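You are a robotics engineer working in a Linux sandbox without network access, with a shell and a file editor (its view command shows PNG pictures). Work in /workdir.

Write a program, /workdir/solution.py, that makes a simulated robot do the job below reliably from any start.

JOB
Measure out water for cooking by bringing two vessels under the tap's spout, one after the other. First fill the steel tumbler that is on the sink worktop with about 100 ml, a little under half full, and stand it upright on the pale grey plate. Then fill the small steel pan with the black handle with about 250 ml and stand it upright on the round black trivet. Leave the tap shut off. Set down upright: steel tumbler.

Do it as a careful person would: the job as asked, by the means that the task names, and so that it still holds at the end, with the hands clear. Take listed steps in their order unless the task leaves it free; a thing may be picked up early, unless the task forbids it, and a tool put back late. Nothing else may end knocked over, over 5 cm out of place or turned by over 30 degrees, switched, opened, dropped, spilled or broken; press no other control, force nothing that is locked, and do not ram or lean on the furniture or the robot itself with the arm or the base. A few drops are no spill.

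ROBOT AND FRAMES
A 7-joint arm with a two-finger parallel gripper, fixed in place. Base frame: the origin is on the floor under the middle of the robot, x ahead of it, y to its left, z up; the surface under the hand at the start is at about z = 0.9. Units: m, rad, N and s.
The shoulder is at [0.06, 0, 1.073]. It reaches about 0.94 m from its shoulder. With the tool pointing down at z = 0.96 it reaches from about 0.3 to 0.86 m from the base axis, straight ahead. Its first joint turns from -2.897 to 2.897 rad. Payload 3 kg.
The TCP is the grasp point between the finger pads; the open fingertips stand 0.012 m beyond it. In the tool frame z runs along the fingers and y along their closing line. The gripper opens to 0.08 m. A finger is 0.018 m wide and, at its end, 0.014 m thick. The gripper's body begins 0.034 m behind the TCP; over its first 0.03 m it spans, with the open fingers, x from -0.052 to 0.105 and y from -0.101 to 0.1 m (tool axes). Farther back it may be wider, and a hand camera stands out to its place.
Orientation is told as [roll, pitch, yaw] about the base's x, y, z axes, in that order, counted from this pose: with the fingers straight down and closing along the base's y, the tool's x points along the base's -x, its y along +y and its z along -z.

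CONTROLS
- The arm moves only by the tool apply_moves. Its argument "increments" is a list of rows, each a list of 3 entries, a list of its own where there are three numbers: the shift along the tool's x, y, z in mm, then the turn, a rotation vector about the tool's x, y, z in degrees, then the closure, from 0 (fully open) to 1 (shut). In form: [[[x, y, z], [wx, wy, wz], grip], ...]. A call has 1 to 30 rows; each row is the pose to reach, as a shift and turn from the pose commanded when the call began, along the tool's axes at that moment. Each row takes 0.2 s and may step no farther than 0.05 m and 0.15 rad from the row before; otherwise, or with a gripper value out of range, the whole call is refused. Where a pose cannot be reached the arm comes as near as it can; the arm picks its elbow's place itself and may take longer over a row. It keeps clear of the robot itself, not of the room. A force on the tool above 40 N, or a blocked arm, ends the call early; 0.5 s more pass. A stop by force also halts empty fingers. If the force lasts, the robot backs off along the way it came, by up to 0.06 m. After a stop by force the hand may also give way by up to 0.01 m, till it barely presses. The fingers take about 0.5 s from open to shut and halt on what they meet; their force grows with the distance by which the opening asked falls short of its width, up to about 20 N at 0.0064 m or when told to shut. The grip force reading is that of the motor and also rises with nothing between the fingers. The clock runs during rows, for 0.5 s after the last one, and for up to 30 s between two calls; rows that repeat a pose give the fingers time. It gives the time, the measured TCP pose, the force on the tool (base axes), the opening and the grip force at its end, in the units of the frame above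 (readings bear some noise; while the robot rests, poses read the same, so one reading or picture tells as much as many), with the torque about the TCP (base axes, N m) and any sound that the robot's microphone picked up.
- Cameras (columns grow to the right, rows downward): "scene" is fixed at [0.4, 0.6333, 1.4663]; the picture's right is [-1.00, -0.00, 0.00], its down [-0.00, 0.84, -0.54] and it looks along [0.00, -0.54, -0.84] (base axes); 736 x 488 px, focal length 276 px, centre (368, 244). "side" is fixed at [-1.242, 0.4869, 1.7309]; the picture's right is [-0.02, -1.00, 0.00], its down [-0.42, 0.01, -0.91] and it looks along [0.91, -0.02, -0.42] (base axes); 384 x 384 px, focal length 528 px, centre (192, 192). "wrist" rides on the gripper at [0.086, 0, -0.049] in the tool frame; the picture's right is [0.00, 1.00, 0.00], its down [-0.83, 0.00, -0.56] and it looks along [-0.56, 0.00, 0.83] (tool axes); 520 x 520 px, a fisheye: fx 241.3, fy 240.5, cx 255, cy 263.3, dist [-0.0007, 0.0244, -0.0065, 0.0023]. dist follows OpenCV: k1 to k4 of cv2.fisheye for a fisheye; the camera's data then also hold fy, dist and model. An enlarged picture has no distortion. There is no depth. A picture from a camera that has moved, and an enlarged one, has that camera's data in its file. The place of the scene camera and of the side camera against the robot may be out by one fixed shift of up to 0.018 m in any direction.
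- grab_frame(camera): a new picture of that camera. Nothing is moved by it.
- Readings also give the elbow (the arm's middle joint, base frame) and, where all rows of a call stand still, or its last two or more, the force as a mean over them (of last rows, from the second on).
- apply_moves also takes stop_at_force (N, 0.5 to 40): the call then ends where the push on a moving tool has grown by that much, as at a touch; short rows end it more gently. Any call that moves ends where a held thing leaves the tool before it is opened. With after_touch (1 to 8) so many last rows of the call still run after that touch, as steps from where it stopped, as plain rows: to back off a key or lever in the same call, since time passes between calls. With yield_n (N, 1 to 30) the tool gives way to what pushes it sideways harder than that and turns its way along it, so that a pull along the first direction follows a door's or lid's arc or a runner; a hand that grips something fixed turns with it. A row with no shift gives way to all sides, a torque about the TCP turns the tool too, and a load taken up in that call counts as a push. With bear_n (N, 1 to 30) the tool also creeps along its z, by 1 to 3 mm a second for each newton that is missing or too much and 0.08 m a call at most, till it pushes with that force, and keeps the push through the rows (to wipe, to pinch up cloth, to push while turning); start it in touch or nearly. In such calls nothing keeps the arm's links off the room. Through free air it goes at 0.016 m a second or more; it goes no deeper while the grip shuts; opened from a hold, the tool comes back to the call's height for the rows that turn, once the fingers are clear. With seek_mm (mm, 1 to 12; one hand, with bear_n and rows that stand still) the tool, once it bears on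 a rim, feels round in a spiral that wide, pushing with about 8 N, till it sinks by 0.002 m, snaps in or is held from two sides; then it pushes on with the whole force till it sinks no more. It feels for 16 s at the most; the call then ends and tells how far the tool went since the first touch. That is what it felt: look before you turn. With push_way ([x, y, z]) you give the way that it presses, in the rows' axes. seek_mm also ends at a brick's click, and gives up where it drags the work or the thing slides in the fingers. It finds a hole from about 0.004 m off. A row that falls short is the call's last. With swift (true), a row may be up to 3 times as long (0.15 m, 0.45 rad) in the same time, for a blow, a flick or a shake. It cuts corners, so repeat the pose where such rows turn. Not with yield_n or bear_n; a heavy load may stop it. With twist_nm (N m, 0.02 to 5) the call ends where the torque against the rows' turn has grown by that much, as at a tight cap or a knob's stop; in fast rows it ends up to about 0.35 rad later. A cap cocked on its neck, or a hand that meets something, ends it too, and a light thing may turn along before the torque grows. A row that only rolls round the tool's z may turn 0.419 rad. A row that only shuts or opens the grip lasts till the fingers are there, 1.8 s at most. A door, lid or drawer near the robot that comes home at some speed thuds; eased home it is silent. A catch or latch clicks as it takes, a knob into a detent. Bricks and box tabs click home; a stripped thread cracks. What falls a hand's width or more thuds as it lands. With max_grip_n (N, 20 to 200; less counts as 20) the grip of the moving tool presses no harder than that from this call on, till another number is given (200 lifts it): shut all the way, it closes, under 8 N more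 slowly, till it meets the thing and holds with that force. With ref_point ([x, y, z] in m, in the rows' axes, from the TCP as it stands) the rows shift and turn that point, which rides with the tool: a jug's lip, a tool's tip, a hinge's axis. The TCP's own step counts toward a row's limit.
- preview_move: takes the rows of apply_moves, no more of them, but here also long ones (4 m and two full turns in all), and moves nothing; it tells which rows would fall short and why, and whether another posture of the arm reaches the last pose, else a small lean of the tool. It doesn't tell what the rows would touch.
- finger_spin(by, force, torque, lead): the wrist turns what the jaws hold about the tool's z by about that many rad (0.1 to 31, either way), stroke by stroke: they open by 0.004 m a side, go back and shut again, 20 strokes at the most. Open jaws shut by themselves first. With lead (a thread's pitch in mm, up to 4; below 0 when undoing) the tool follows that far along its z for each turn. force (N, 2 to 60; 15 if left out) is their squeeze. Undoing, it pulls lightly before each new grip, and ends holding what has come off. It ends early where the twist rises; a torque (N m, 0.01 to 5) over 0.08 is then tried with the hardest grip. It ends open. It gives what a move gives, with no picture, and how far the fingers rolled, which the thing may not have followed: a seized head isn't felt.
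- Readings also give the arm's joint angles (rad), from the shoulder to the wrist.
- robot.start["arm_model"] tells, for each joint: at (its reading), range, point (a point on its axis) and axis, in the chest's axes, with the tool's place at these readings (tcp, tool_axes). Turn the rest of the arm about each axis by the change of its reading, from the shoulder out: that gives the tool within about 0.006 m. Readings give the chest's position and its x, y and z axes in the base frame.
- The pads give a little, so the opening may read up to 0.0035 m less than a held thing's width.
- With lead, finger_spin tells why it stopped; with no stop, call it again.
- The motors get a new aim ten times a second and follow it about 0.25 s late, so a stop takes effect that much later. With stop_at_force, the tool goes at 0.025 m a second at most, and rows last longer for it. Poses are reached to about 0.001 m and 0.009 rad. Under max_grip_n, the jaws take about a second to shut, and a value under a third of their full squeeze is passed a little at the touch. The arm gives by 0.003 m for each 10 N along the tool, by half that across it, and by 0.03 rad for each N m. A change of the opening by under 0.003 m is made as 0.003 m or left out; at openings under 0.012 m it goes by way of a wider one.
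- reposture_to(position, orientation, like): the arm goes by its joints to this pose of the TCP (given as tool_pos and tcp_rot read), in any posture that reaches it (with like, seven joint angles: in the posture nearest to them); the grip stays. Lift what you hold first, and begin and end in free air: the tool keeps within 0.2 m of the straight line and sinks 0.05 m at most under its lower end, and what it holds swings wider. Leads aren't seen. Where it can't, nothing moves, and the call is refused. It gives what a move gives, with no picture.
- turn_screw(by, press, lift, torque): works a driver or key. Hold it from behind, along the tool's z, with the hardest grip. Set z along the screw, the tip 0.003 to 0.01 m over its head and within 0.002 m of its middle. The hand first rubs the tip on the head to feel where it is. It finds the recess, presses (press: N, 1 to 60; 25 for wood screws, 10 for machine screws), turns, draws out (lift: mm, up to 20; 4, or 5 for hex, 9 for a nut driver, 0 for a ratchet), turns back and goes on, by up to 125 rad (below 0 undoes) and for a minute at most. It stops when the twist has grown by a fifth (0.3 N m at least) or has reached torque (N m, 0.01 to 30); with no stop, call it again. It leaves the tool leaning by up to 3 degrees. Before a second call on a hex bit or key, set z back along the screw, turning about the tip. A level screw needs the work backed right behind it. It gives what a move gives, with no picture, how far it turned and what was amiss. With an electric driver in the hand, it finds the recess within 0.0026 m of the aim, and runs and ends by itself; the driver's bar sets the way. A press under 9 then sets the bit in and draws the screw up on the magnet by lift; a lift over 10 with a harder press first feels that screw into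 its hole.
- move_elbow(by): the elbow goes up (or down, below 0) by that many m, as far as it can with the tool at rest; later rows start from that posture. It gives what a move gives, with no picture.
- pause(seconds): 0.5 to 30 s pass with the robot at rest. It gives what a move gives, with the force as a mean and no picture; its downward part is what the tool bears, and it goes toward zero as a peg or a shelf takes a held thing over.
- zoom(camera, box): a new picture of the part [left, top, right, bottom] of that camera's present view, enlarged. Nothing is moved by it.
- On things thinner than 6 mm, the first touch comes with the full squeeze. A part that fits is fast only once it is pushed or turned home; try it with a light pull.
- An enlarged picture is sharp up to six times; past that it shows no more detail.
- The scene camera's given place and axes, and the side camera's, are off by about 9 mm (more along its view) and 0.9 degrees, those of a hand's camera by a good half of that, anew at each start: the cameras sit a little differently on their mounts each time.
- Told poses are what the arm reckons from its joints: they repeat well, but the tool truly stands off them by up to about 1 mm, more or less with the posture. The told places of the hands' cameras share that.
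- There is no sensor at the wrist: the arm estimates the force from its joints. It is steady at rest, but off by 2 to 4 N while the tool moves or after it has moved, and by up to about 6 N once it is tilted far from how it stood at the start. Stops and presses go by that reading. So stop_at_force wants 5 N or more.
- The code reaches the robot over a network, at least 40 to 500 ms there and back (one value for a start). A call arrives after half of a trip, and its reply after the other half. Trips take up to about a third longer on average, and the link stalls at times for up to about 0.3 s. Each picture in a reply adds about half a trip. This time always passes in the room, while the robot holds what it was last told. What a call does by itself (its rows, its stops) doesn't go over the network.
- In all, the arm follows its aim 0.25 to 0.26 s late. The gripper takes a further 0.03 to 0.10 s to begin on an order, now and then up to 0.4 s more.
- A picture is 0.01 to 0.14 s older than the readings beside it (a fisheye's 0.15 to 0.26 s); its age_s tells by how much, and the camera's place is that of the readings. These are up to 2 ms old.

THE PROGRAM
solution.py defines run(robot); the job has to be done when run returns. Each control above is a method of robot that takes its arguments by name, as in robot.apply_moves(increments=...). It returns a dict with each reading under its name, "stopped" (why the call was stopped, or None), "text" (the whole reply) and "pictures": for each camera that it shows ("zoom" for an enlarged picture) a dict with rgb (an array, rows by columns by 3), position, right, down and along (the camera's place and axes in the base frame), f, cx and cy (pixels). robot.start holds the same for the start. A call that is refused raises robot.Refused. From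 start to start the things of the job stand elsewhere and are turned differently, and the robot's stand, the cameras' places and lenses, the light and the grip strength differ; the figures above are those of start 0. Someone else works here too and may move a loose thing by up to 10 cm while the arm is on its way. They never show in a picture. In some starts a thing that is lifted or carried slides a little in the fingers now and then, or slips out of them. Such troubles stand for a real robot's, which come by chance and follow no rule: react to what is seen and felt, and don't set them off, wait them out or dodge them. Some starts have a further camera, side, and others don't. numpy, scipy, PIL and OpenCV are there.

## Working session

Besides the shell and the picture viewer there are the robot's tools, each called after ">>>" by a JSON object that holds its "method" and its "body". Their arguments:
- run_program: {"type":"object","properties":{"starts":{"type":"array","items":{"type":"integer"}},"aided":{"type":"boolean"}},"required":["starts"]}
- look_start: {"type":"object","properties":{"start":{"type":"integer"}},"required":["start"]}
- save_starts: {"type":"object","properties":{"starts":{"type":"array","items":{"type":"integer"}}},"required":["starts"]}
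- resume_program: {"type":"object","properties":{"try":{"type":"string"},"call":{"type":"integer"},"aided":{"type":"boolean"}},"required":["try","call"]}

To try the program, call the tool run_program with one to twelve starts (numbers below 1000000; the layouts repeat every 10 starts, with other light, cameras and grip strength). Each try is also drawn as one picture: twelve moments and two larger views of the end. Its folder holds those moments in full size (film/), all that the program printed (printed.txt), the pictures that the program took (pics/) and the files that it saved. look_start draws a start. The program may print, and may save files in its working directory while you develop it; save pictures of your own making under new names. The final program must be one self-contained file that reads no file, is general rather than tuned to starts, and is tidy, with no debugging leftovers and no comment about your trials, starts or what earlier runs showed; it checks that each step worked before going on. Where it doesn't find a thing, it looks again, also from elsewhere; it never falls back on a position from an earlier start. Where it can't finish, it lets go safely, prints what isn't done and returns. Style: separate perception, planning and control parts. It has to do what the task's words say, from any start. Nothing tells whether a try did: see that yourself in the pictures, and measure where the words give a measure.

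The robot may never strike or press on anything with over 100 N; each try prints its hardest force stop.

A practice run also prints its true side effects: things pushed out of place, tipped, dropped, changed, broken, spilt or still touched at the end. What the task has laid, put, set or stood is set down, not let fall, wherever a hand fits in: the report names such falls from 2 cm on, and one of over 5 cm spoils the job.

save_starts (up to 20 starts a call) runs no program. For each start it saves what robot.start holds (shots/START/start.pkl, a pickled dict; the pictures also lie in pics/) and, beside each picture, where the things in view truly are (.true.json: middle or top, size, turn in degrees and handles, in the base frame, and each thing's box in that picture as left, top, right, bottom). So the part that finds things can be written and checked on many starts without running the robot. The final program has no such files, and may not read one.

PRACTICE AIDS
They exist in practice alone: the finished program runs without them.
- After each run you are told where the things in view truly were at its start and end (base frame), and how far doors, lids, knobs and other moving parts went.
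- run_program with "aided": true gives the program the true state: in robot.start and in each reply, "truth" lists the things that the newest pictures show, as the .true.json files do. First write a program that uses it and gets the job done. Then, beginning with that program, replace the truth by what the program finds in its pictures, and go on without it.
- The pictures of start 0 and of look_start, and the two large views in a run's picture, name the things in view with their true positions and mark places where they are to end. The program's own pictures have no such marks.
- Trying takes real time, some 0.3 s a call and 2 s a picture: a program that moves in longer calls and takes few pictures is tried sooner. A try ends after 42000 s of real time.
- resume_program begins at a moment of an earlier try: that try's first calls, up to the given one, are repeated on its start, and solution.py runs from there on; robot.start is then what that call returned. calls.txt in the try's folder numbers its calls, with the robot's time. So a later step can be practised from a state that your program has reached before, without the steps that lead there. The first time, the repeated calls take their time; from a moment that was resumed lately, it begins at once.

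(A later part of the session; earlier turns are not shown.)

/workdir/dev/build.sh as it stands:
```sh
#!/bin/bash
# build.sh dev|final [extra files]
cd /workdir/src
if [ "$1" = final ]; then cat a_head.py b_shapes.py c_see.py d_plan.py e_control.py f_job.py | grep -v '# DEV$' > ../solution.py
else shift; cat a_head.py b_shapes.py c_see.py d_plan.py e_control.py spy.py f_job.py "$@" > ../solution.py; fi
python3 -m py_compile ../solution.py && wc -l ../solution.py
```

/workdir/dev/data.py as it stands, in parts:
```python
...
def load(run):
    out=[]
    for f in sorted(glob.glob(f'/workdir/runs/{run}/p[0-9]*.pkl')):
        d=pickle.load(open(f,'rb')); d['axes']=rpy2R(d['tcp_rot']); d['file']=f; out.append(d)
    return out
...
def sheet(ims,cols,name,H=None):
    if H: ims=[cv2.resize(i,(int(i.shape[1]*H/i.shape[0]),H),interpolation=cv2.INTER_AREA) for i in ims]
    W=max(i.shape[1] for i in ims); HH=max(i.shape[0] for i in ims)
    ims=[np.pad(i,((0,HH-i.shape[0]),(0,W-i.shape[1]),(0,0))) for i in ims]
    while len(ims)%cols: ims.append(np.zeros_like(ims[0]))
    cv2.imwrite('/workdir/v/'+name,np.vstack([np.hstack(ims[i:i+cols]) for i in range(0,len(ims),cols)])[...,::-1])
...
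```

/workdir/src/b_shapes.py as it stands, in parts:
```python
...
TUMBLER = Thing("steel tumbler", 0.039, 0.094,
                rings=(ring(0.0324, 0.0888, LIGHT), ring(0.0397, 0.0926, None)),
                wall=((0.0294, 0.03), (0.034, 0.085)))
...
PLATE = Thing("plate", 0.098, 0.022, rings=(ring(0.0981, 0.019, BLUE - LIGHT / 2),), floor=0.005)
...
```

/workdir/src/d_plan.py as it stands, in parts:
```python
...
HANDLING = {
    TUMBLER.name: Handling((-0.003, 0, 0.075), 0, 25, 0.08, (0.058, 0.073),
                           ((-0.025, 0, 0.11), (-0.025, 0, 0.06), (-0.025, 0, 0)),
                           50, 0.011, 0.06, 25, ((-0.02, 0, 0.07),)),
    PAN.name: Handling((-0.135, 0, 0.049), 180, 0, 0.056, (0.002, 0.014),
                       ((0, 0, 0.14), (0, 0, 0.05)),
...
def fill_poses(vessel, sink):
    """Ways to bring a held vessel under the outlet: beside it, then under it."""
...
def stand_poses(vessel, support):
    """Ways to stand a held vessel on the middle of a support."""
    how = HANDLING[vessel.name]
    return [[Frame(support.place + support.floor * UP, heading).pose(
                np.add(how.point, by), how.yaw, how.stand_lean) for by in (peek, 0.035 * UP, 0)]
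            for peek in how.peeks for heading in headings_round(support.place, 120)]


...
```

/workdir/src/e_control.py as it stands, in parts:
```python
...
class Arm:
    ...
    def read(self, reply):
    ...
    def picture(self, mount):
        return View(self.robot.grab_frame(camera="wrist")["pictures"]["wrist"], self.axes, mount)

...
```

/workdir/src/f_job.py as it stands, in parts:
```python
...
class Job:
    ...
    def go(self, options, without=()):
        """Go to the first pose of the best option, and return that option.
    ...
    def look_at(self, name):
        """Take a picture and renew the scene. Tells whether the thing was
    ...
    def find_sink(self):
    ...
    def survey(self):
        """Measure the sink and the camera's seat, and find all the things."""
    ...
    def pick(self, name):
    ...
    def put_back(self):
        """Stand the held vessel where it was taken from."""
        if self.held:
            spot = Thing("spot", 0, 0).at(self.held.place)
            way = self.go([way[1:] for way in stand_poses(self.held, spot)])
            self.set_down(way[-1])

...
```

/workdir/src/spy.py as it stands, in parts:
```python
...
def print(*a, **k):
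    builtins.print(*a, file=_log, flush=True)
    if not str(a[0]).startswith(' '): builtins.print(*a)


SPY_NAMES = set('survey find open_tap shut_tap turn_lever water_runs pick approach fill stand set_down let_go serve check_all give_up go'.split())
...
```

```bash
cd /workdir; for d in runs/020_*; do echo == $d; grep -E "lever is|TRUE .*(lever|tap)|flow |: [0-9]+ ml|stream " $d/log.txt | cut -c1-170; done
```

```text
== runs/020_start35
      TRUE tap lever [0.803, 0.382, 0.972] tilt None yaw None now 0.3 in tool [0.061 0.002 0.024]
      TRUE tap lever [0.802, 0.381, 0.972] tilt None yaw None now 5.5 in tool [0.061 0.001 0.024]
   lever is 5.1 push 7.3
      TRUE tap lever [0.802, 0.381, 0.972] tilt None yaw None now 5.8 in tool [0.061 0.001 0.024]
   lever is 5.5 push 6.8
      TRUE tap lever [0.802, 0.381, 0.972] tilt None yaw None now 5.9 in tool [0.061 0.001 0.024]
   stream 0.573076923076923
   flow 7.39 own 8.70 +- 1.69 lever 7.24 in stream 13.60
steel tumbler: 100 ml
   flow 7.16 own 7.07 +- 0.32 lever 7.24 in stream 35.10
pan: 251 ml
      TRUE tap lever [0.802, 0.381, 0.972] tilt None yaw None now 5.8 in tool [0.059 0.    0.03 ]
      TRUE tap lever [0.803, 0.382, 0.972] tilt None yaw None now -0.0 in tool [0.058 0.    0.031]
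   lever is -0.4 push 13.1
   stream 0.0
== runs/020_start39
      TRUE tap lever [0.788, -0.298, 0.972] tilt None yaw None now 0.1 in tool [0.064 0.003 0.019]
      TRUE tap lever [0.788, -0.298, 0.972] tilt None yaw None now 0.2 in tool [0.064 0.002 0.02 ]
      TRUE tap lever [0.786, -0.298, 0.972] tilt None yaw None now 5.7 in tool [0.064 0.002 0.02 ]
   lever is 5.4 push 0.2
      TRUE tap lever [0.786, -0.298, 0.972] tilt None yaw None now 5.8 in tool [0.064 0.001 0.02 ]
   stream 0.7807692307692308
   flow 7.72 own 8.31 +- 0.59 lever 7.17 in stream 13.00
steel tumbler: 100 ml
   flow 7.15 own 7.09 +- 0.12 lever 7.17 in stream 35.00
pan: 250 ml
      TRUE tap lever [0.786, -0.298, 0.972] tilt None yaw None now 5.5 in tool [0.06  0.001 0.029]
      TRUE tap lever [0.788, -0.298, 0.972] tilt None yaw None now -0.0 in tool [0.059 0.001 0.03 ]
   lever is -0.1 push 13.3
   stream 0.0
== runs/020_start40
      TRUE tap lever [0.803, 0.382, 0.972] tilt None yaw None now 0.1 in tool [0.063 0.002 0.019]
      TRUE tap lever [0.802, 0.38, 0.972] tilt None yaw None now 5.4 in tool [0.064 0.002 0.018]
   lever is 5.2 push 1.5
   stream 0.46153846153846156
   flow 6.72 own 6.66 +- 0.50 lever 6.79 in stream 14.90
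steel tumbler: 100 ml
   flow 6.49 own 6.45 +- 0.16 lever 6.79 in stream 38.60
pan: 251 ml
      TRUE tap lever [0.803, 0.382, 0.972] tilt None yaw None now -0.0 in tool [0.059 0.001 0.029]
   lever is -0.3 push 10.0
   stream 0.0
== runs/020_start41
      TRUE tap lever [0.788, -0.248, 0.972] tilt None yaw None now 0.1 in tool [0.057 0.004 0.031]
      TRUE tap lever [0.786, -0.248, 0.972] tilt None yaw None now 5.0 in tool [0.057 0.004 0.031]
   lever is 4.9 push 6.4
      TRUE tap lever [0.786, -0.248, 0.972] tilt None yaw None now 5.9 in tool [0.057 0.003 0.031]
   lever is 5.8 push 5.2
   stream 0.7153846153846154
   flow 7.54 own 7.22 +- 0.68 lever 7.81 in stream 13.30
steel tumbler: 100 ml
   flow 7.62 own 7.62 +- 0.18 lever 7.81 in stream 33.00
pan: 251 ml
      TRUE tap lever [0.786, -0.248, 0.972] tilt None yaw None now 5.5 in tool [0.06 0.   0.03]
      TRUE tap lever [0.788, -0.248, 0.972] tilt None yaw None now -0.0 in tool [ 0.059 -0.     0.032]
   lever is 0.1 push 13.4
   stream 0.0
== runs/020_start42
      TRUE tap lever [0.803, 0.382, 0.972] tilt None yaw None now 0.3 in tool [0.06  0.003 0.024]
      TRUE tap lever [0.802, 0.381, 0.972] tilt None yaw None now 5.6 in tool [0.06  0.002 0.024]
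   lever is 5.0 push 1.8
      TRUE tap lever [0.802, 0.38, 0.972] tilt None yaw None now 6.5 in tool [0.06  0.001 0.023]
   lever is 6.2 push 0.2
      TRUE tap lever [0.802, 0.38, 0.972] tilt None yaw None now 6.4 in tool [0.06  0.001 0.023]
   lever is 6.2 push 5.2
      TRUE tap lever [0.802, 0.381, 0.972] tilt None yaw None now 6.3 in tool [0.059 0.001 0.025]
   lever is 6.0 push 6.5
      TRUE tap lever [0.802, 0.381, 0.972] tilt None yaw None now 5.7 in tool [0.06  0.001 0.025]
   lever is 5.3 push 7.6
   stream 0.5961538461538461
   flow 6.96 own 6.98 +- 0.77 lever 6.95 in stream 14.40
steel tumbler: 100 ml
   flow 7.20 own 7.23 +- 0.16 lever 6.95 in stream 34.70
pan: 250 ml
      TRUE tap lever [0.802, 0.381, 0.972] tilt None yaw None now 6.1 in tool [0.062 0.    0.023]
      TRUE tap lever [0.803, 0.382, 0.972] tilt None yaw None now -0.0 in tool [0.062 0.001 0.023]
   lever is -0.8 push 8.3
   stream 0.0
== runs/020_start43
      TRUE tap lever [0.788, -0.298, 0.972] tilt None yaw None now 0.9 in tool [0.061 0.003 0.028]
      TRUE tap lever [0.786, -0.298, 0.972] tilt None yaw None now 5.9 in tool [0.061 0.002 0.028]
   lever is 5.1 push 2.7
      TRUE tap lever [0.786, -0.298, 0.972] tilt None yaw None now 6.0 in tool [0.061 0.002 0.028]
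   stream 0.5
   flow 6.85 own 7.02 +- 0.50 lever 6.66 in stream 15.40
steel tumbler: 106 ml
   flow 6.52 own 6.46 +- 0.14 lever 6.66 in stream 38.30
pan: 250 ml
      TRUE tap lever [0.786, -0.298, 0.972] tilt None yaw None now 6.4 in tool [0.059 0.001 0.031]
      TRUE tap lever [0.788, -0.298, 0.972] tilt None yaw None now 0.2 in tool [0.058 0.001 0.031]
   lever is -1.2 push 6.1
      TRUE tap lever [0.788, -0.298, 0.972] tilt None yaw None now -0.0 in tool [0.058 0.001 0.031]
   lever is -1.3 push 11.2
   stream 0.0
== runs/020_start44
      TRUE tap lever [0.768, 0.417, 0.972] tilt None yaw None now 0.2 in tool [0.061 0.003 0.026]
      TRUE tap lever [0.767, 0.416, 0.972] tilt None yaw None now 5.4 in tool [0.061 0.002 0.027]
   lever is 5.2 push 0.9
      TRUE tap lever [0.767, 0.416, 0.972] tilt None yaw None now 5.5 in tool [0.061 0.001 0.027]
   stream 0.3923076923076923
   flow 7.22 own 7.55 +- 0.55 lever 6.89 in stream 13.90
steel tumbler: 100 ml
   flow 7.30 own 7.34 +- 0.37 lever 6.89 in stream 34.30
pan: 250 ml
      TRUE tap lever [0.768, 0.417, 0.972] tilt None yaw None now -0.0 in tool [ 0.058 -0.     0.031]
   lever is -0.2 push 11.2
   stream 0.0
== runs/020_start46
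      TRUE tap lever [0.838, 0.417, 0.972] tilt None yaw None now 1.3 in tool [0.063 0.002 0.018]
      TRUE tap lever [0.838, 0.417, 0.972] tilt None yaw None now 1.6 in tool [0.063 0.002 0.018]
      TRUE tap lever [0.837, 0.415, 0.972] tilt None yaw None now 6.9 in tool [0.063 0.001 0.017]
   lever is 5.2 push 2.3
   stream 0.8384615384615385
   flow 7.52 own 8.97 +- 0.84 lever 6.88 in stream 13.30
steel tumbler: 100 ml
   flow 9.24 own 9.55 +- 0.20 lever 6.88 in stream 27.00
pan: 249 ml
      TRUE tap lever [0.837, 0.415, 0.972] tilt None yaw None now 7.6 in tool [ 0.06  -0.001  0.027]
      TRUE tap lever [0.839, 0.417, 0.972] tilt None yaw None now 0.6 in tool [ 0.06  -0.001  0.028]
   lever is -1.9 push 4.2
      TRUE tap lever [0.839, 0.417, 0.972] tilt None yaw None now 0.5 in tool [ 0.06  -0.     0.028]
   stream 0.06538461538461539
== runs/020_start47
      TRUE tap lever [0.786, -0.298, 0.972] tilt None yaw None now 5.0 in tool [0.061 0.003 0.025]
   lever is 4.9 push 4.4
      TRUE tap lever [0.786, -0.298, 0.972] tilt None yaw None now 5.5 in tool [0.061 0.003 0.026]
   lever is 5.5 push 2.2
      TRUE tap lever [0.786, -0.298, 0.972] tilt None yaw None now 5.6 in tool [0.061 0.003 0.026]
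   stream 0.4576923076923077
   flow 6.91 own 6.37 +- 0.64 lever 7.38 in stream 14.50
steel tumbler: 100 ml
   flow 6.52 own 6.50 +- 0.12 lever 7.38 in stream 38.30
pan: 250 ml
      TRUE tap lever [0.786, -0.298, 0.972] tilt None yaw None now 5.7 in tool [0.058 0.    0.031]
      TRUE tap lever [0.788, -0.298, 0.972] tilt None yaw None now -0.0 in tool [ 0.058 -0.     0.032]
   lever is -0.3 push 8.0
   stream 0.0
== runs/020_start48
      TRUE tap lever [0.803, 0.452, 0.972] tilt None yaw None now 0.1 in tool [0.063 0.003 0.018]
      TRUE tap lever [0.802, 0.451, 0.972] tilt None yaw None now 5.1 in tool [0.063 0.003 0.018]
   lever is 4.9 push 2.3
      TRUE tap lever [0.802, 0.451, 0.972] tilt None yaw None now 5.6 in tool [0.063 0.002 0.018]
   lever is 5.4 push 3.5
   stream 0.7692307692307693
   flow 7.36 own 9.11 +- 1.52 lever 7.12 in stream 13.60
steel tumbler: 100 ml
   flow 7.33 own 7.30 +- 0.27 lever 7.12 in stream 34.10
pan: 250 ml
      TRUE tap lever [0.803, 0.452, 0.972] tilt None yaw None now -0.0 in tool [0.06  0.    0.028]
   lever is -0.2 push 13.4
   stream 0.0
```

```bash
cd /workdir/dev; time python3 lev.py 020_start35 020_start39 020_start40 020_start41 020_start42 020_start43 020_start44 020_start46 020_start47 020_start48
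```

```text
020_start35 steel tumbler 2 r 0.0290 z 0.0488 score 0.051
020_start35 pan 2 r 0.0636 z 0.0280 score 0.064
020_start39 steel tumbler 2 r 0.0284 z 0.0488 score 0.044
020_start39 pan 2 r 0.0633 z 0.0272 score 0.050
020_start40 steel tumbler 2 r 0.0290 z 0.0472 score 0.070
020_start40 pan 2 r 0.0633 z 0.0280 score 0.059
020_start41 steel tumbler 2 r 0.0282 z 0.0504 score 0.027
020_start41 pan 2 r 0.0633 z 0.0264 score 0.045
020_start42 steel tumbler 2 r 0.0288 z 0.0504 score 0.058
020_start42 pan 2 r 0.0636 z 0.0272 score 0.059
020_start43 steel tumbler 2 r 0.0296 z 0.0536 score 0.037
020_start43 pan 2 r 0.0639 z 0.0312 score 0.058
020_start44 steel tumbler 2 r 0.0274 z 0.0488 score 0.033
020_start44 pan 2 r 0.0636 z 0.0256 score 0.066
020_start46 steel tumbler 1 r 0.0288 z 0.0664 score 0.073
020_start47 steel tumbler 2 r 0.0288 z 0.0488 score 0.067
020_start47 pan 2 r 0.0639 z 0.0280 score 0.058
020_start48 steel tumbler 1 r 0.0280 z 0.0536 score 0.095
real	0m17.447s
user	0m16.773s
sys	0m0.235s
```

View /workdir/v/lev.png

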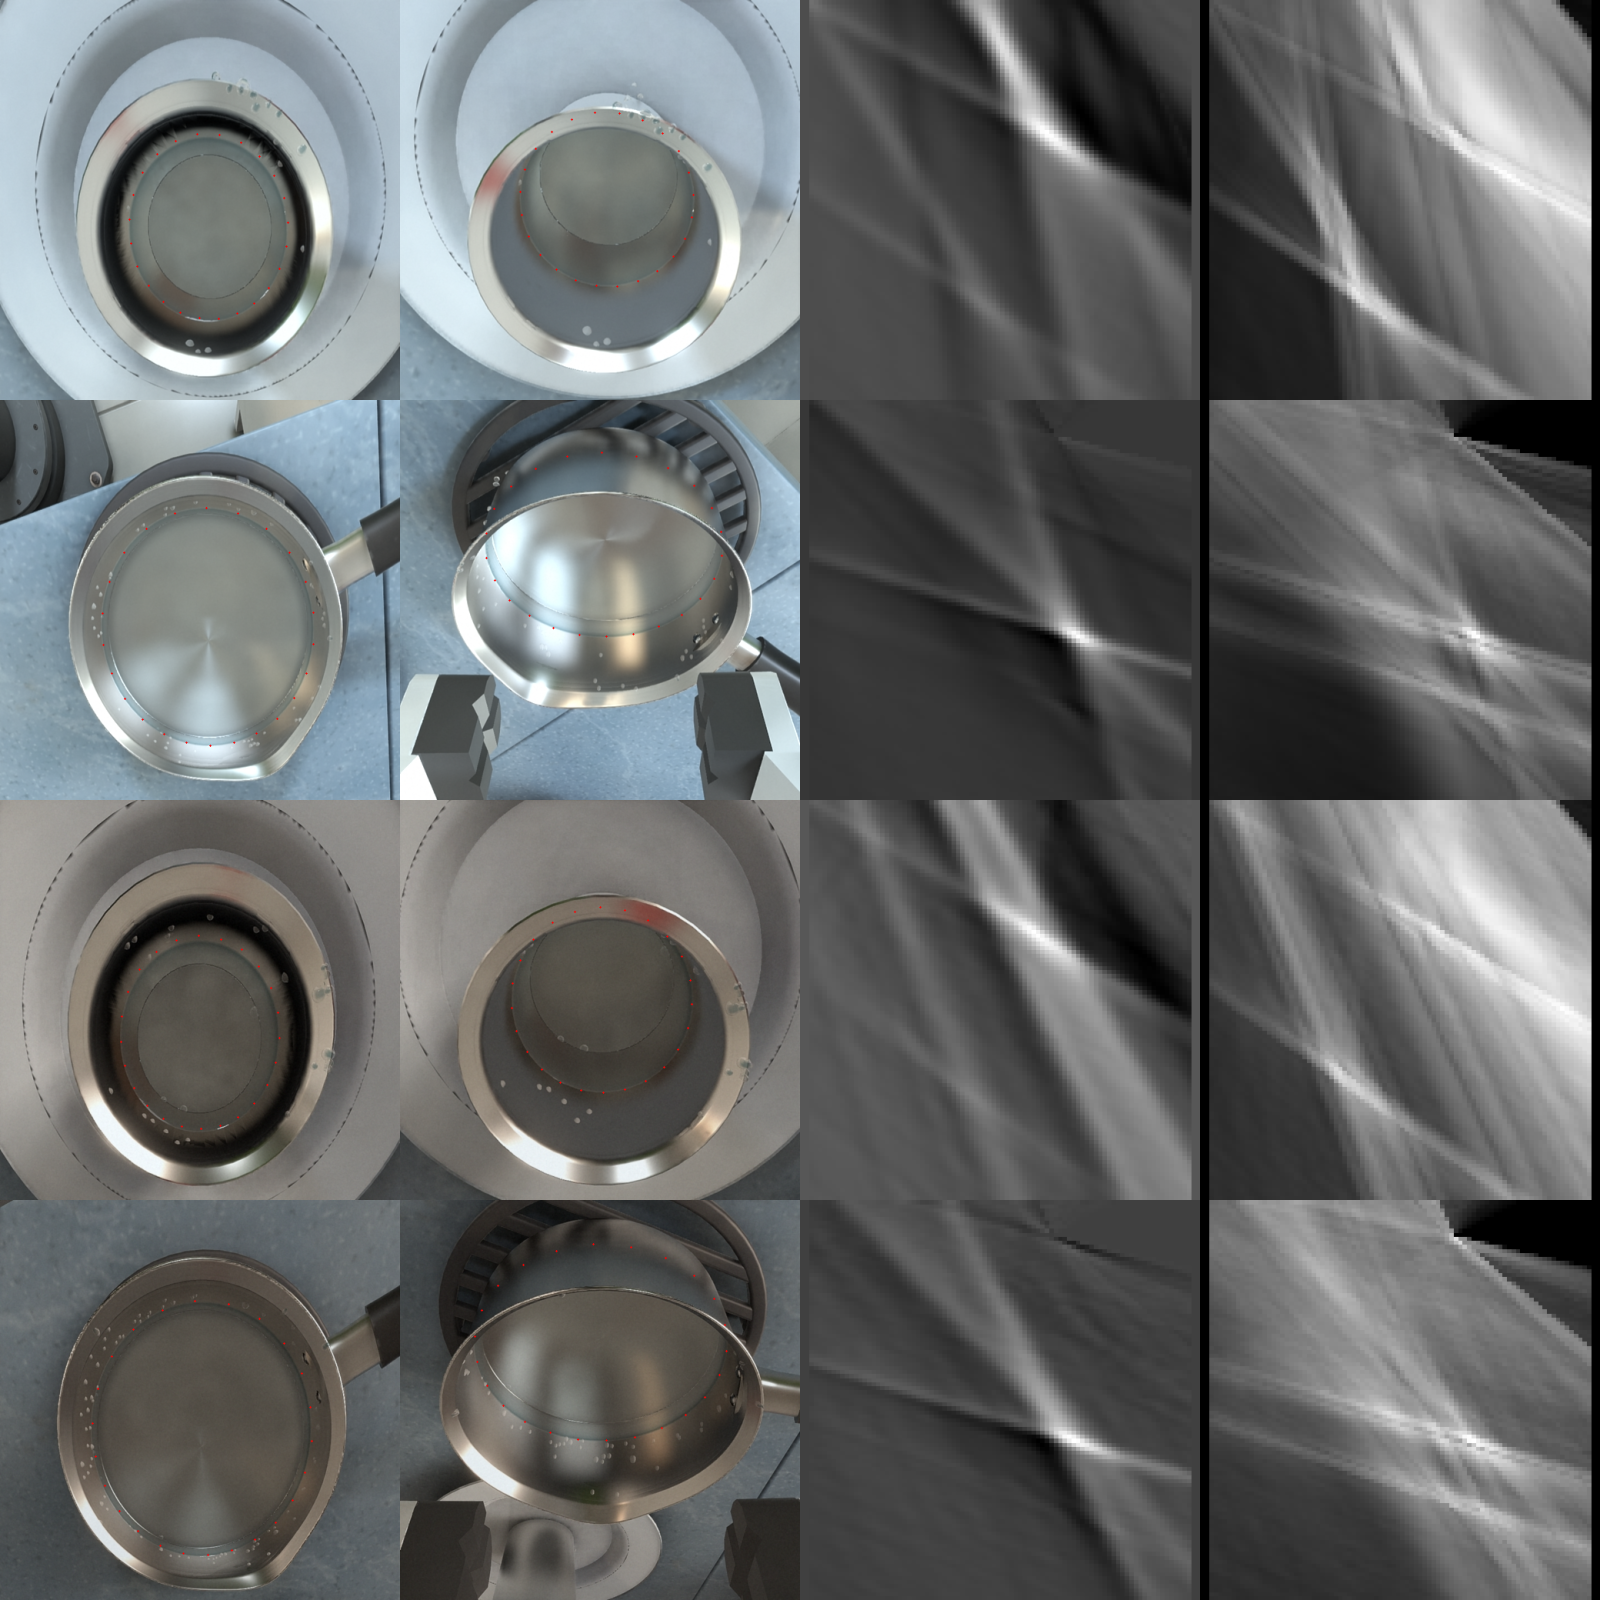

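```bash
cd /workdir/dev; cat > t18.py <<'EOF'
exec(open('data.py').read())
for run in sorted(glob.glob('/workdir/runs/01[789]_*')+glob.glob('/workdir/runs/02[0-9]_*')):
    run=run.split('/')[-1]
    out=[]
    for d in load(run):
        if not d.get('truth') or 'serve' not in d['tag']: continue
        w=d['grip_width']
        name='steel tumbler' if 0.058<w<0.073 else 'milk pan' if w<0.014 else None
        for t in d['truth']:
            if t['name']==name:
                p=(np.array(t['centre'])-d['tool_pos'])@d['axes']
                out.append('%s(%d,%d,%d|%s)'%(name[0],*np.round(p*1000),t.get('tilt')))
    print(run,' '.join(out))
EOF
python3 t18.py
```

```text
017_start20 
017_start21 
017_start22 
017_start23 
017_start24 
017_start25 
017_start26 
017_start27 
017_start28 
017_start29 
018_start20 s(10,0,26|1) s(10,0,25|1) m(58,-5,3|1) m(57,-5,3|1) m(58,-3,3|1) m(57,-4,3|1)
018_start27 s(12,-1,25|0) s(12,-1,25|0) m(61,-5,3|1) m(60,-4,2|1) m(60,-4,2|1)
019_start31 s(9,0,26|0) s(10,-1,27|0) m(60,-3,1|1) m(59,-3,1|1) m(59,-3,1|2)
019_start32 s(11,0,26|0) s(10,0,26|0) m(59,-3,2|1) m(58,-4,3|1) m(59,-3,2|1)
019_start33 s(8,0,27|0) s(8,0,28|0) m(59,-3,2|1) m(59,-4,2|1) m(59,-4,2|2)
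019_start34 s(10,0,26|0) s(10,0,25|0) m(59,-4,2|2) m(58,-4,1|2) m(58,-3,1|1)
019_start35 
019_start36 s(10,0,25|0) s(10,0,25|1) m(59,-3,3|1) m(59,-3,4|1)
019_start38 s(9,0,27|0) s(9,-1,26|0) m(59,-3,0|2) m(58,-4,1|2) m(58,-4,1|2)
019_start39 s(10,-1,27|0) s(10,-1,27|0) m(60,-4,2|1) m(59,-4,2|0) m(59,-3,2|1) m(60,-4,3|0)
020_start35 s(10,0,27|0) s(11,0,27|0) m(59,-5,2|1) m(59,-4,2|1)
020_start39 s(9,-1,28|0) s(9,0,27|0) m(58,-4,0|2) m(59,-3,1|2)
020_start40 s(9,0,26|0) s(10,0,26|0) m(58,-3,1|1) m(58,-3,1|2)
020_start41 s(8,0,27|0) s(7,0,27|0) s(8,0,27|1) s(8,-1,28|1) m(57,-5,1|1) m(57,-4,2|2)
020_start42 s(10,0,26|0) s(11,-1,25|0) m(59,-3,0|2) m(58,-3,1|2)
020_start43 s(10,0,25|0) s(10,0,25|1) m(59,-5,1|2) m(58,-4,1|2)
020_start44 s(8,0,26|0) s(9,-1,26|0) m(59,-3,1|2) m(60,-3,1|2)
020_start46 s(10,0,26|0) s(11,0,25|1) m(59,-3,2|2) m(59,-4,2|2)
020_start47 s(6,-1,31|13) s(6,0,31|13) m(58,-4,2|1) m(58,-5,3|1)
020_start48 s(11,0,25|0) s(12,0,26|0) m(58,-3,1|2) m(59,-4,1|1)
```

```bash
cd /workdir/dev; cat > t19.py <<'EOF'
exec(open('data.py').read())
ims=[]
for run in ('020_start47','020_start41','020_start40','020_start42','019_start33','020_start48'):
    for d in [d for d in load(run) if d['tag'].startswith('serve/stand') and d['grip_width']>0.05][:2]:
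        ims.append(cv2.resize(d['pictures']['wrist']['rgb'][140:480,100:420],None,fx=1.25,fy=1.25,interpolation=cv2.INTER_CUBIC))
sheet(ims,4,'held.png')
EOF
python3 t19.py
```

```text
(no output)
```

View /workdir/v/held.png

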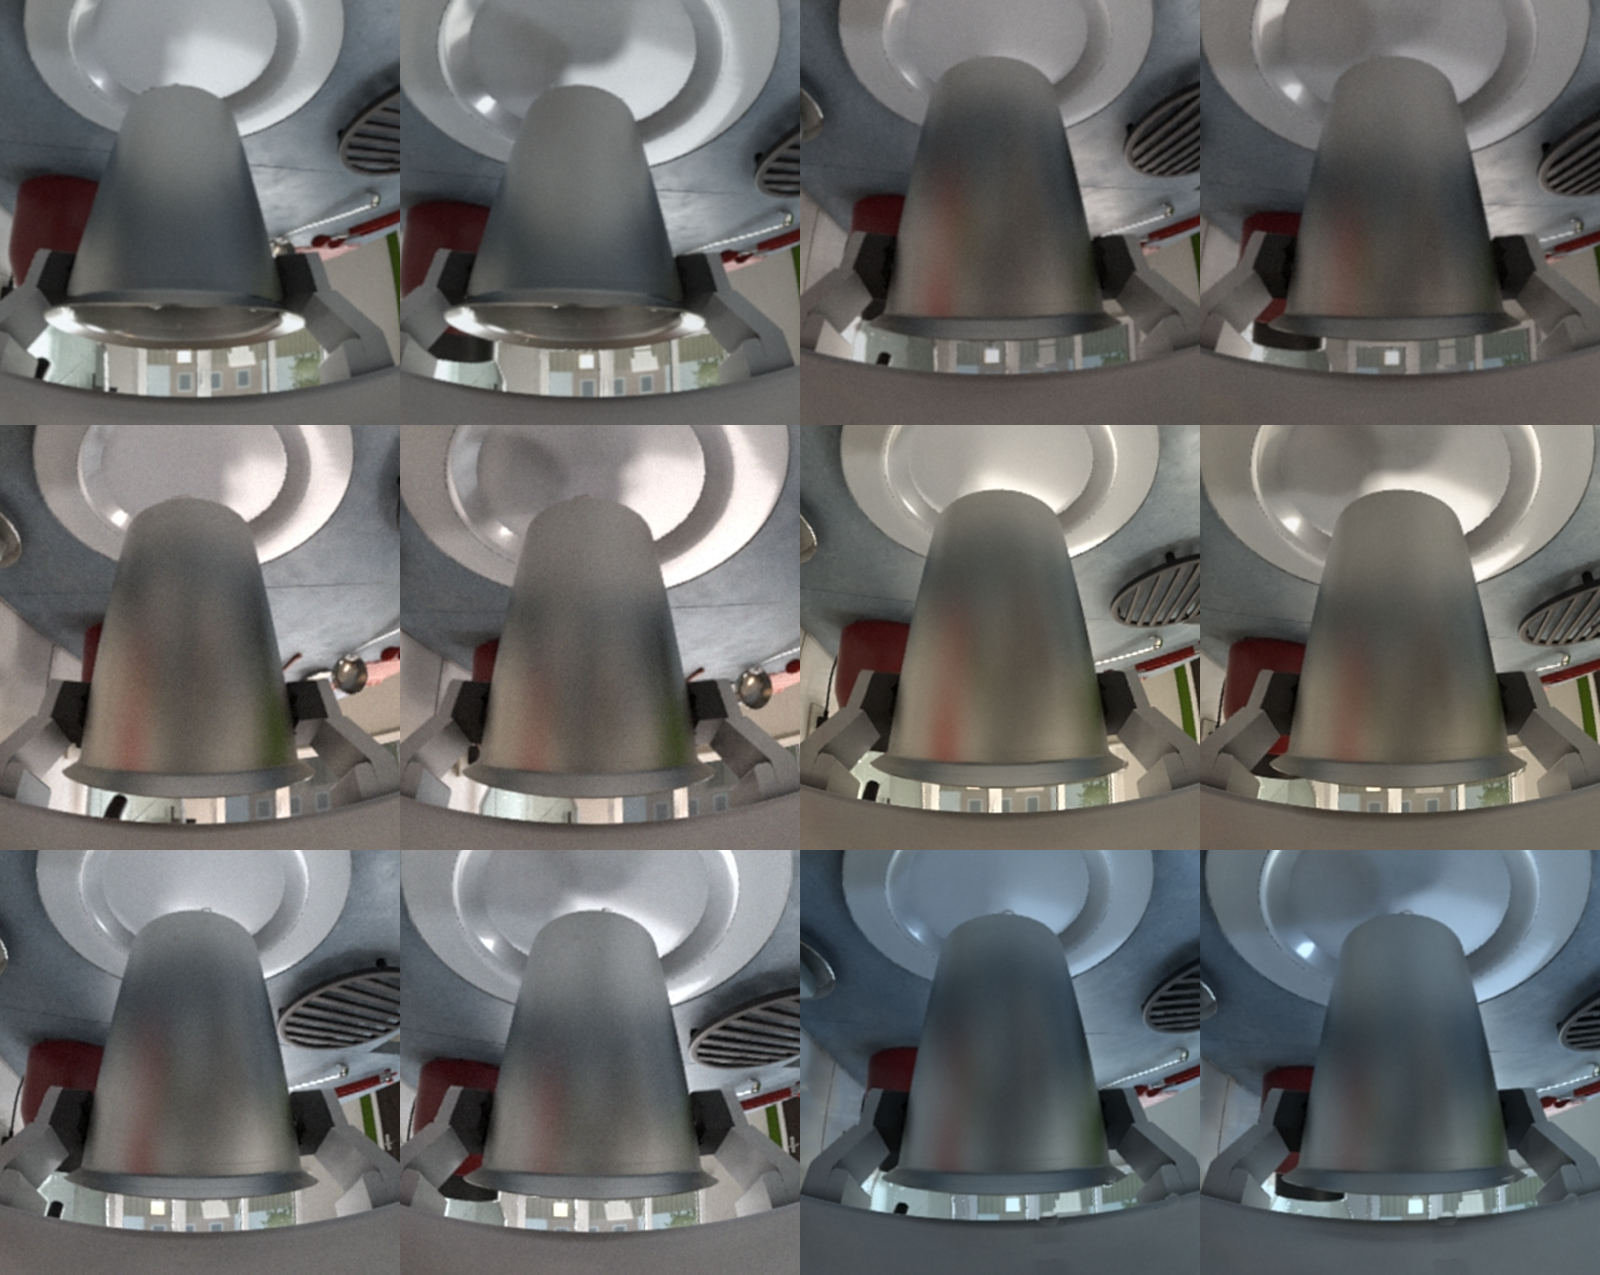

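```bash
cd /workdir/src; cat > x_tilt.py <<'EOF'


SPY_NAMES.add('tilt')


def do(self):
    def tilt():
        self.arm.picture(self.scene.mount)
    self.find_sink()
    self.survey()
    print('   MOUNT', self.scene.mount.tolist())
    base = HANDLING[TUMBLER.name]
    for lean, z in ((25, 0.075), (16, 0.078), (7, 0.074), (-3, 0.079)):
        HANDLING[TUMBLER.name] = replace(base, lean=lean, stand_lean=lean, point=(-0.003, 0, z))
        print('   LEAN', lean, z)
        try:
            self.pick(TUMBLER.name)
        except Trouble as t:
            print(t)
            continue
        tilt()
        self.go(fill_poses(self.held, self.scene.sink), without=("stream",))
        tilt()
        self.go(stand_poses(self.held, self.scene.things[PLATE.name]), without=(PLATE.name,))
        tilt()
        self.put_back()
        self.look_at(TUMBLER.name)


Job.do = do
EOF
../dev/build.sh dev x_tilt.py
```

```text
1322 ../solution.py
```

>>> {"method": "run_program", "body": {"starts": [11,12,13,15], "aided": true}}

```text
start 11: the program ran to its end; ended at 198 s after 100 calls; force stops 0; side effects: none; picture: runs/021_start11/film.png
truly, at the start (base frame, m): steel tumbler middle [0.646, 0.099, 0.947], turned -148.0 degrees; side plate middle [0.6, 0.33, 0.911], turned -90.0 degrees; milk pan middle [0.425, 0.143, 0.949], turned 180.0 degrees; trivet middle [0.375, 0.385, 0.909], turned -99.0 degrees
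truly, at the end (base frame, m): steel tumbler middle [0.647, 0.099, 0.947], turned 162.0 degrees; side plate middle [0.6, 0.33, 0.911], turned -90.0 degrees; milk pan middle [0.425, 0.143, 0.949], turned 180.0 degrees; trivet middle [0.375, 0.385, 0.909], turned -99.0 degrees; washing-up liquid middle [0.79, 0.21, 1.012], turned -90.0 degrees; sponge middle [0.785, 0.1, 0.918]; plug middle [0.782, -0.02, 0.916], turned -90.0 degrees; tap spout middle [0.71, -0.189, 1.172], turned to 0.0 degrees (shut 0.0, open 60.0); tap lever middle [0.788, -0.248, 0.972], turned to 0.0 degrees (shut 0.0, open 40.0); dish-wash bar middle [0.795, 0.41, 0.915], turned -82.0 degrees; steel soap dish middle [0.795, 0.41, 0.907], turned -90.0 degrees
truly, parts that move: tap spout turns from 0 (shut) to 60 (open) degrees: 0 at the start, 0 to 0 on the way, 0 at the end; tap lever turns from 0 (shut) to 40 (open) degrees: 0 at the start, 0 to 0 on the way, 0 at the end; mixer speed dial turns from 0 (shut) to 120 (open) degrees: 0 at the start, 0 to 0 on the way, 0 at the end
Stopped: no clear way for the arm
Not done: 100 ml in the steel tumbler, stood on the plate
Not done: 250 ml in the pan, stood on the trivet

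start 12: the program ran to its end; ended at 203 s after 98 calls; force stops 0; side effects: none; picture: runs/021_start12/film.png
truly, at the start (base frame, m): steel tumbler middle [0.451, 0.516, 0.947], turned -142.0 degrees; side plate middle [0.261, 0.658, 0.911], turned -45.0 degrees; milk pan middle [0.27, 0.402, 0.949], turned -135.0 degrees; trivet middle [0.009, 0.558, 0.909], turned 162.0 degrees; tap spout middle [0.706, 0.369, 1.172], turned to 0.0 degrees (shut 0.0, open 60.0)
truly, at the end (base frame, m): steel tumbler middle [0.45, 0.584, 0.947], turned -160.0 degrees; side plate middle [0.261, 0.658, 0.911], turned -45.0 degrees; milk pan middle [0.27, 0.402, 0.949], turned -135.0 degrees; trivet middle [0.009, 0.558, 0.909], turned 162.0 degrees; washing-up liquid middle [0.481, 0.707, 1.012], turned -45.0 degrees; sponge middle [0.554, 0.626, 0.918]; plug middle [0.638, 0.539, 0.916], turned -45.0 degrees; tap spout middle [0.706, 0.369, 1.172], turned to 0.0 degrees (shut 0.0, open 60.0); dish-wash bar middle [0.343, 0.852, 0.915], turned -37.0 degrees; steel soap dish middle [0.343, 0.852, 0.907], turned -45.0 degrees; tap lever middle [0.803, 0.382, 0.972], turned to 0.0 degrees (shut 0.0, open 40.0)
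truly, parts that move: tap spout turns from 0 (shut) to 60 (open) degrees: 0 at the start, 0 to 0 on the way, 0 at the end; tap lever turns from 0 (shut) to 40 (open) degrees: 0 at the start, 0 to 0 on the way, 0 at the end; mixer speed dial turns from 0 (shut) to 120 (open) degrees: 0 at the start, 0 to 0 on the way, 0 at the end
Stopped: no clear way for the arm
Not done: 100 ml in the steel tumbler, stood on the plate
Not done: 250 ml in the pan, stood on the trivet

start 13: the program ran to its end; ended at 243 s after 109 calls; force stops 0; side effects: none; picture: runs/021_start13/film.png
truly, at the start (base frame, m): steel tumbler middle [0.653, 0.079, 0.947], turned -28.0 degrees; side plate middle [0.6, 0.28, 0.911], turned -90.0 degrees; milk pan middle [0.425, 0.093, 0.949], turned 180.0 degrees; trivet middle [0.386, 0.377, 0.909], turned -3.0 degrees
truly, at the end (base frame, m): steel tumbler middle [0.655, 0.078, 0.947], turned -78.0 degrees; side plate middle [0.6, 0.28, 0.911], turned -90.0 degrees; milk pan middle [0.425, 0.093, 0.949], turned 180.0 degrees; trivet middle [0.386, 0.377, 0.909], turned -3.0 degrees; washing-up liquid middle [0.79, 0.16, 1.012], turned -90.0 degrees; sponge middle [0.785, 0.05, 0.918]; plug middle [0.782, -0.07, 0.916], turned -90.0 degrees; tap spout middle [0.71, -0.239, 1.172], turned to 0.0 degrees (shut 0.0, open 60.0); dish-wash bar middle [0.795, 0.36, 0.915], turned -82.0 degrees; steel soap dish middle [0.795, 0.36, 0.907], turned -90.0 degrees; tap lever middle [0.788, -0.298, 0.972], turned to 0.0 degrees (shut 0.0, open 40.0)
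truly, parts that move: tap spout turns from 0 (shut) to 60 (open) degrees: 0 at the start, 0 to 0 on the way, 0 at the end; tap lever turns from 0 (shut) to 40 (open) degrees: 0 at the start, 0 to 0 on the way, 0 at the end; mixer speed dial turns from 0 (shut) to 120 (open) degrees: 0 at the start, 0 to 0 on the way, 0 at the end
Stopped: no clear way for the arm
Not done: 100 ml in the steel tumbler, stood on the plate
Not done: 250 ml in the pan, stood on the trivet

start 15: the program ran to its end; ended at 240 s after 104 calls; force stops 0; side effects: none; picture: runs/021_start15/film.png
truly, at the start (base frame, m): steel tumbler middle [0.433, 0.595, 0.947], turned 133.0 degrees; side plate middle [0.261, 0.658, 0.911], turned -45.0 degrees; milk pan middle [0.27, 0.402, 0.949], turned -135.0 degrees; trivet middle [0.003, 0.535, 0.909], turned 32.0 degrees
truly, at the end (base frame, m): steel tumbler middle [0.424, 0.539, 0.947], turned -180.0 degrees; side plate middle [0.261, 0.658, 0.911], turned -45.0 degrees; milk pan middle [0.27, 0.402, 0.949], turned -135.0 degrees; trivet middle [0.003, 0.535, 0.909], turned 32.0 degrees; washing-up liquid middle [0.481, 0.707, 1.012], turned -45.0 degrees; sponge middle [0.554, 0.626, 0.918]; plug middle [0.638, 0.539, 0.916], turned -45.0 degrees; tap spout middle [0.706, 0.369, 1.172], turned to 0.0 degrees (shut 0.0, open 60.0); dish-wash bar middle [0.343, 0.852, 0.915], turned -37.0 degrees; steel soap dish middle [0.343, 0.852, 0.907], turned -45.0 degrees; tap lever middle [0.803, 0.382, 0.972], turned to 0.0 degrees (shut 0.0, open 40.0)
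truly, parts that move: tap spout turns from 0 (shut) to 60 (open) degrees: 0 at the start, 0 to 0 on the way, 0 at the end; tap lever turns from 0 (shut) to 40 (open) degrees: 0 at the start, 0 to 0 on the way, 0 at the end; mixer speed dial turns from 0 (shut) to 120 (open) degrees: 0 at the start, 0 to 0 on the way, 0 at the end
Stopped: no clear way for the arm
Not done: 100 ml in the steel tumbler, stood on the plate
Not done: 250 ml in the pan, stood on the trivet
```

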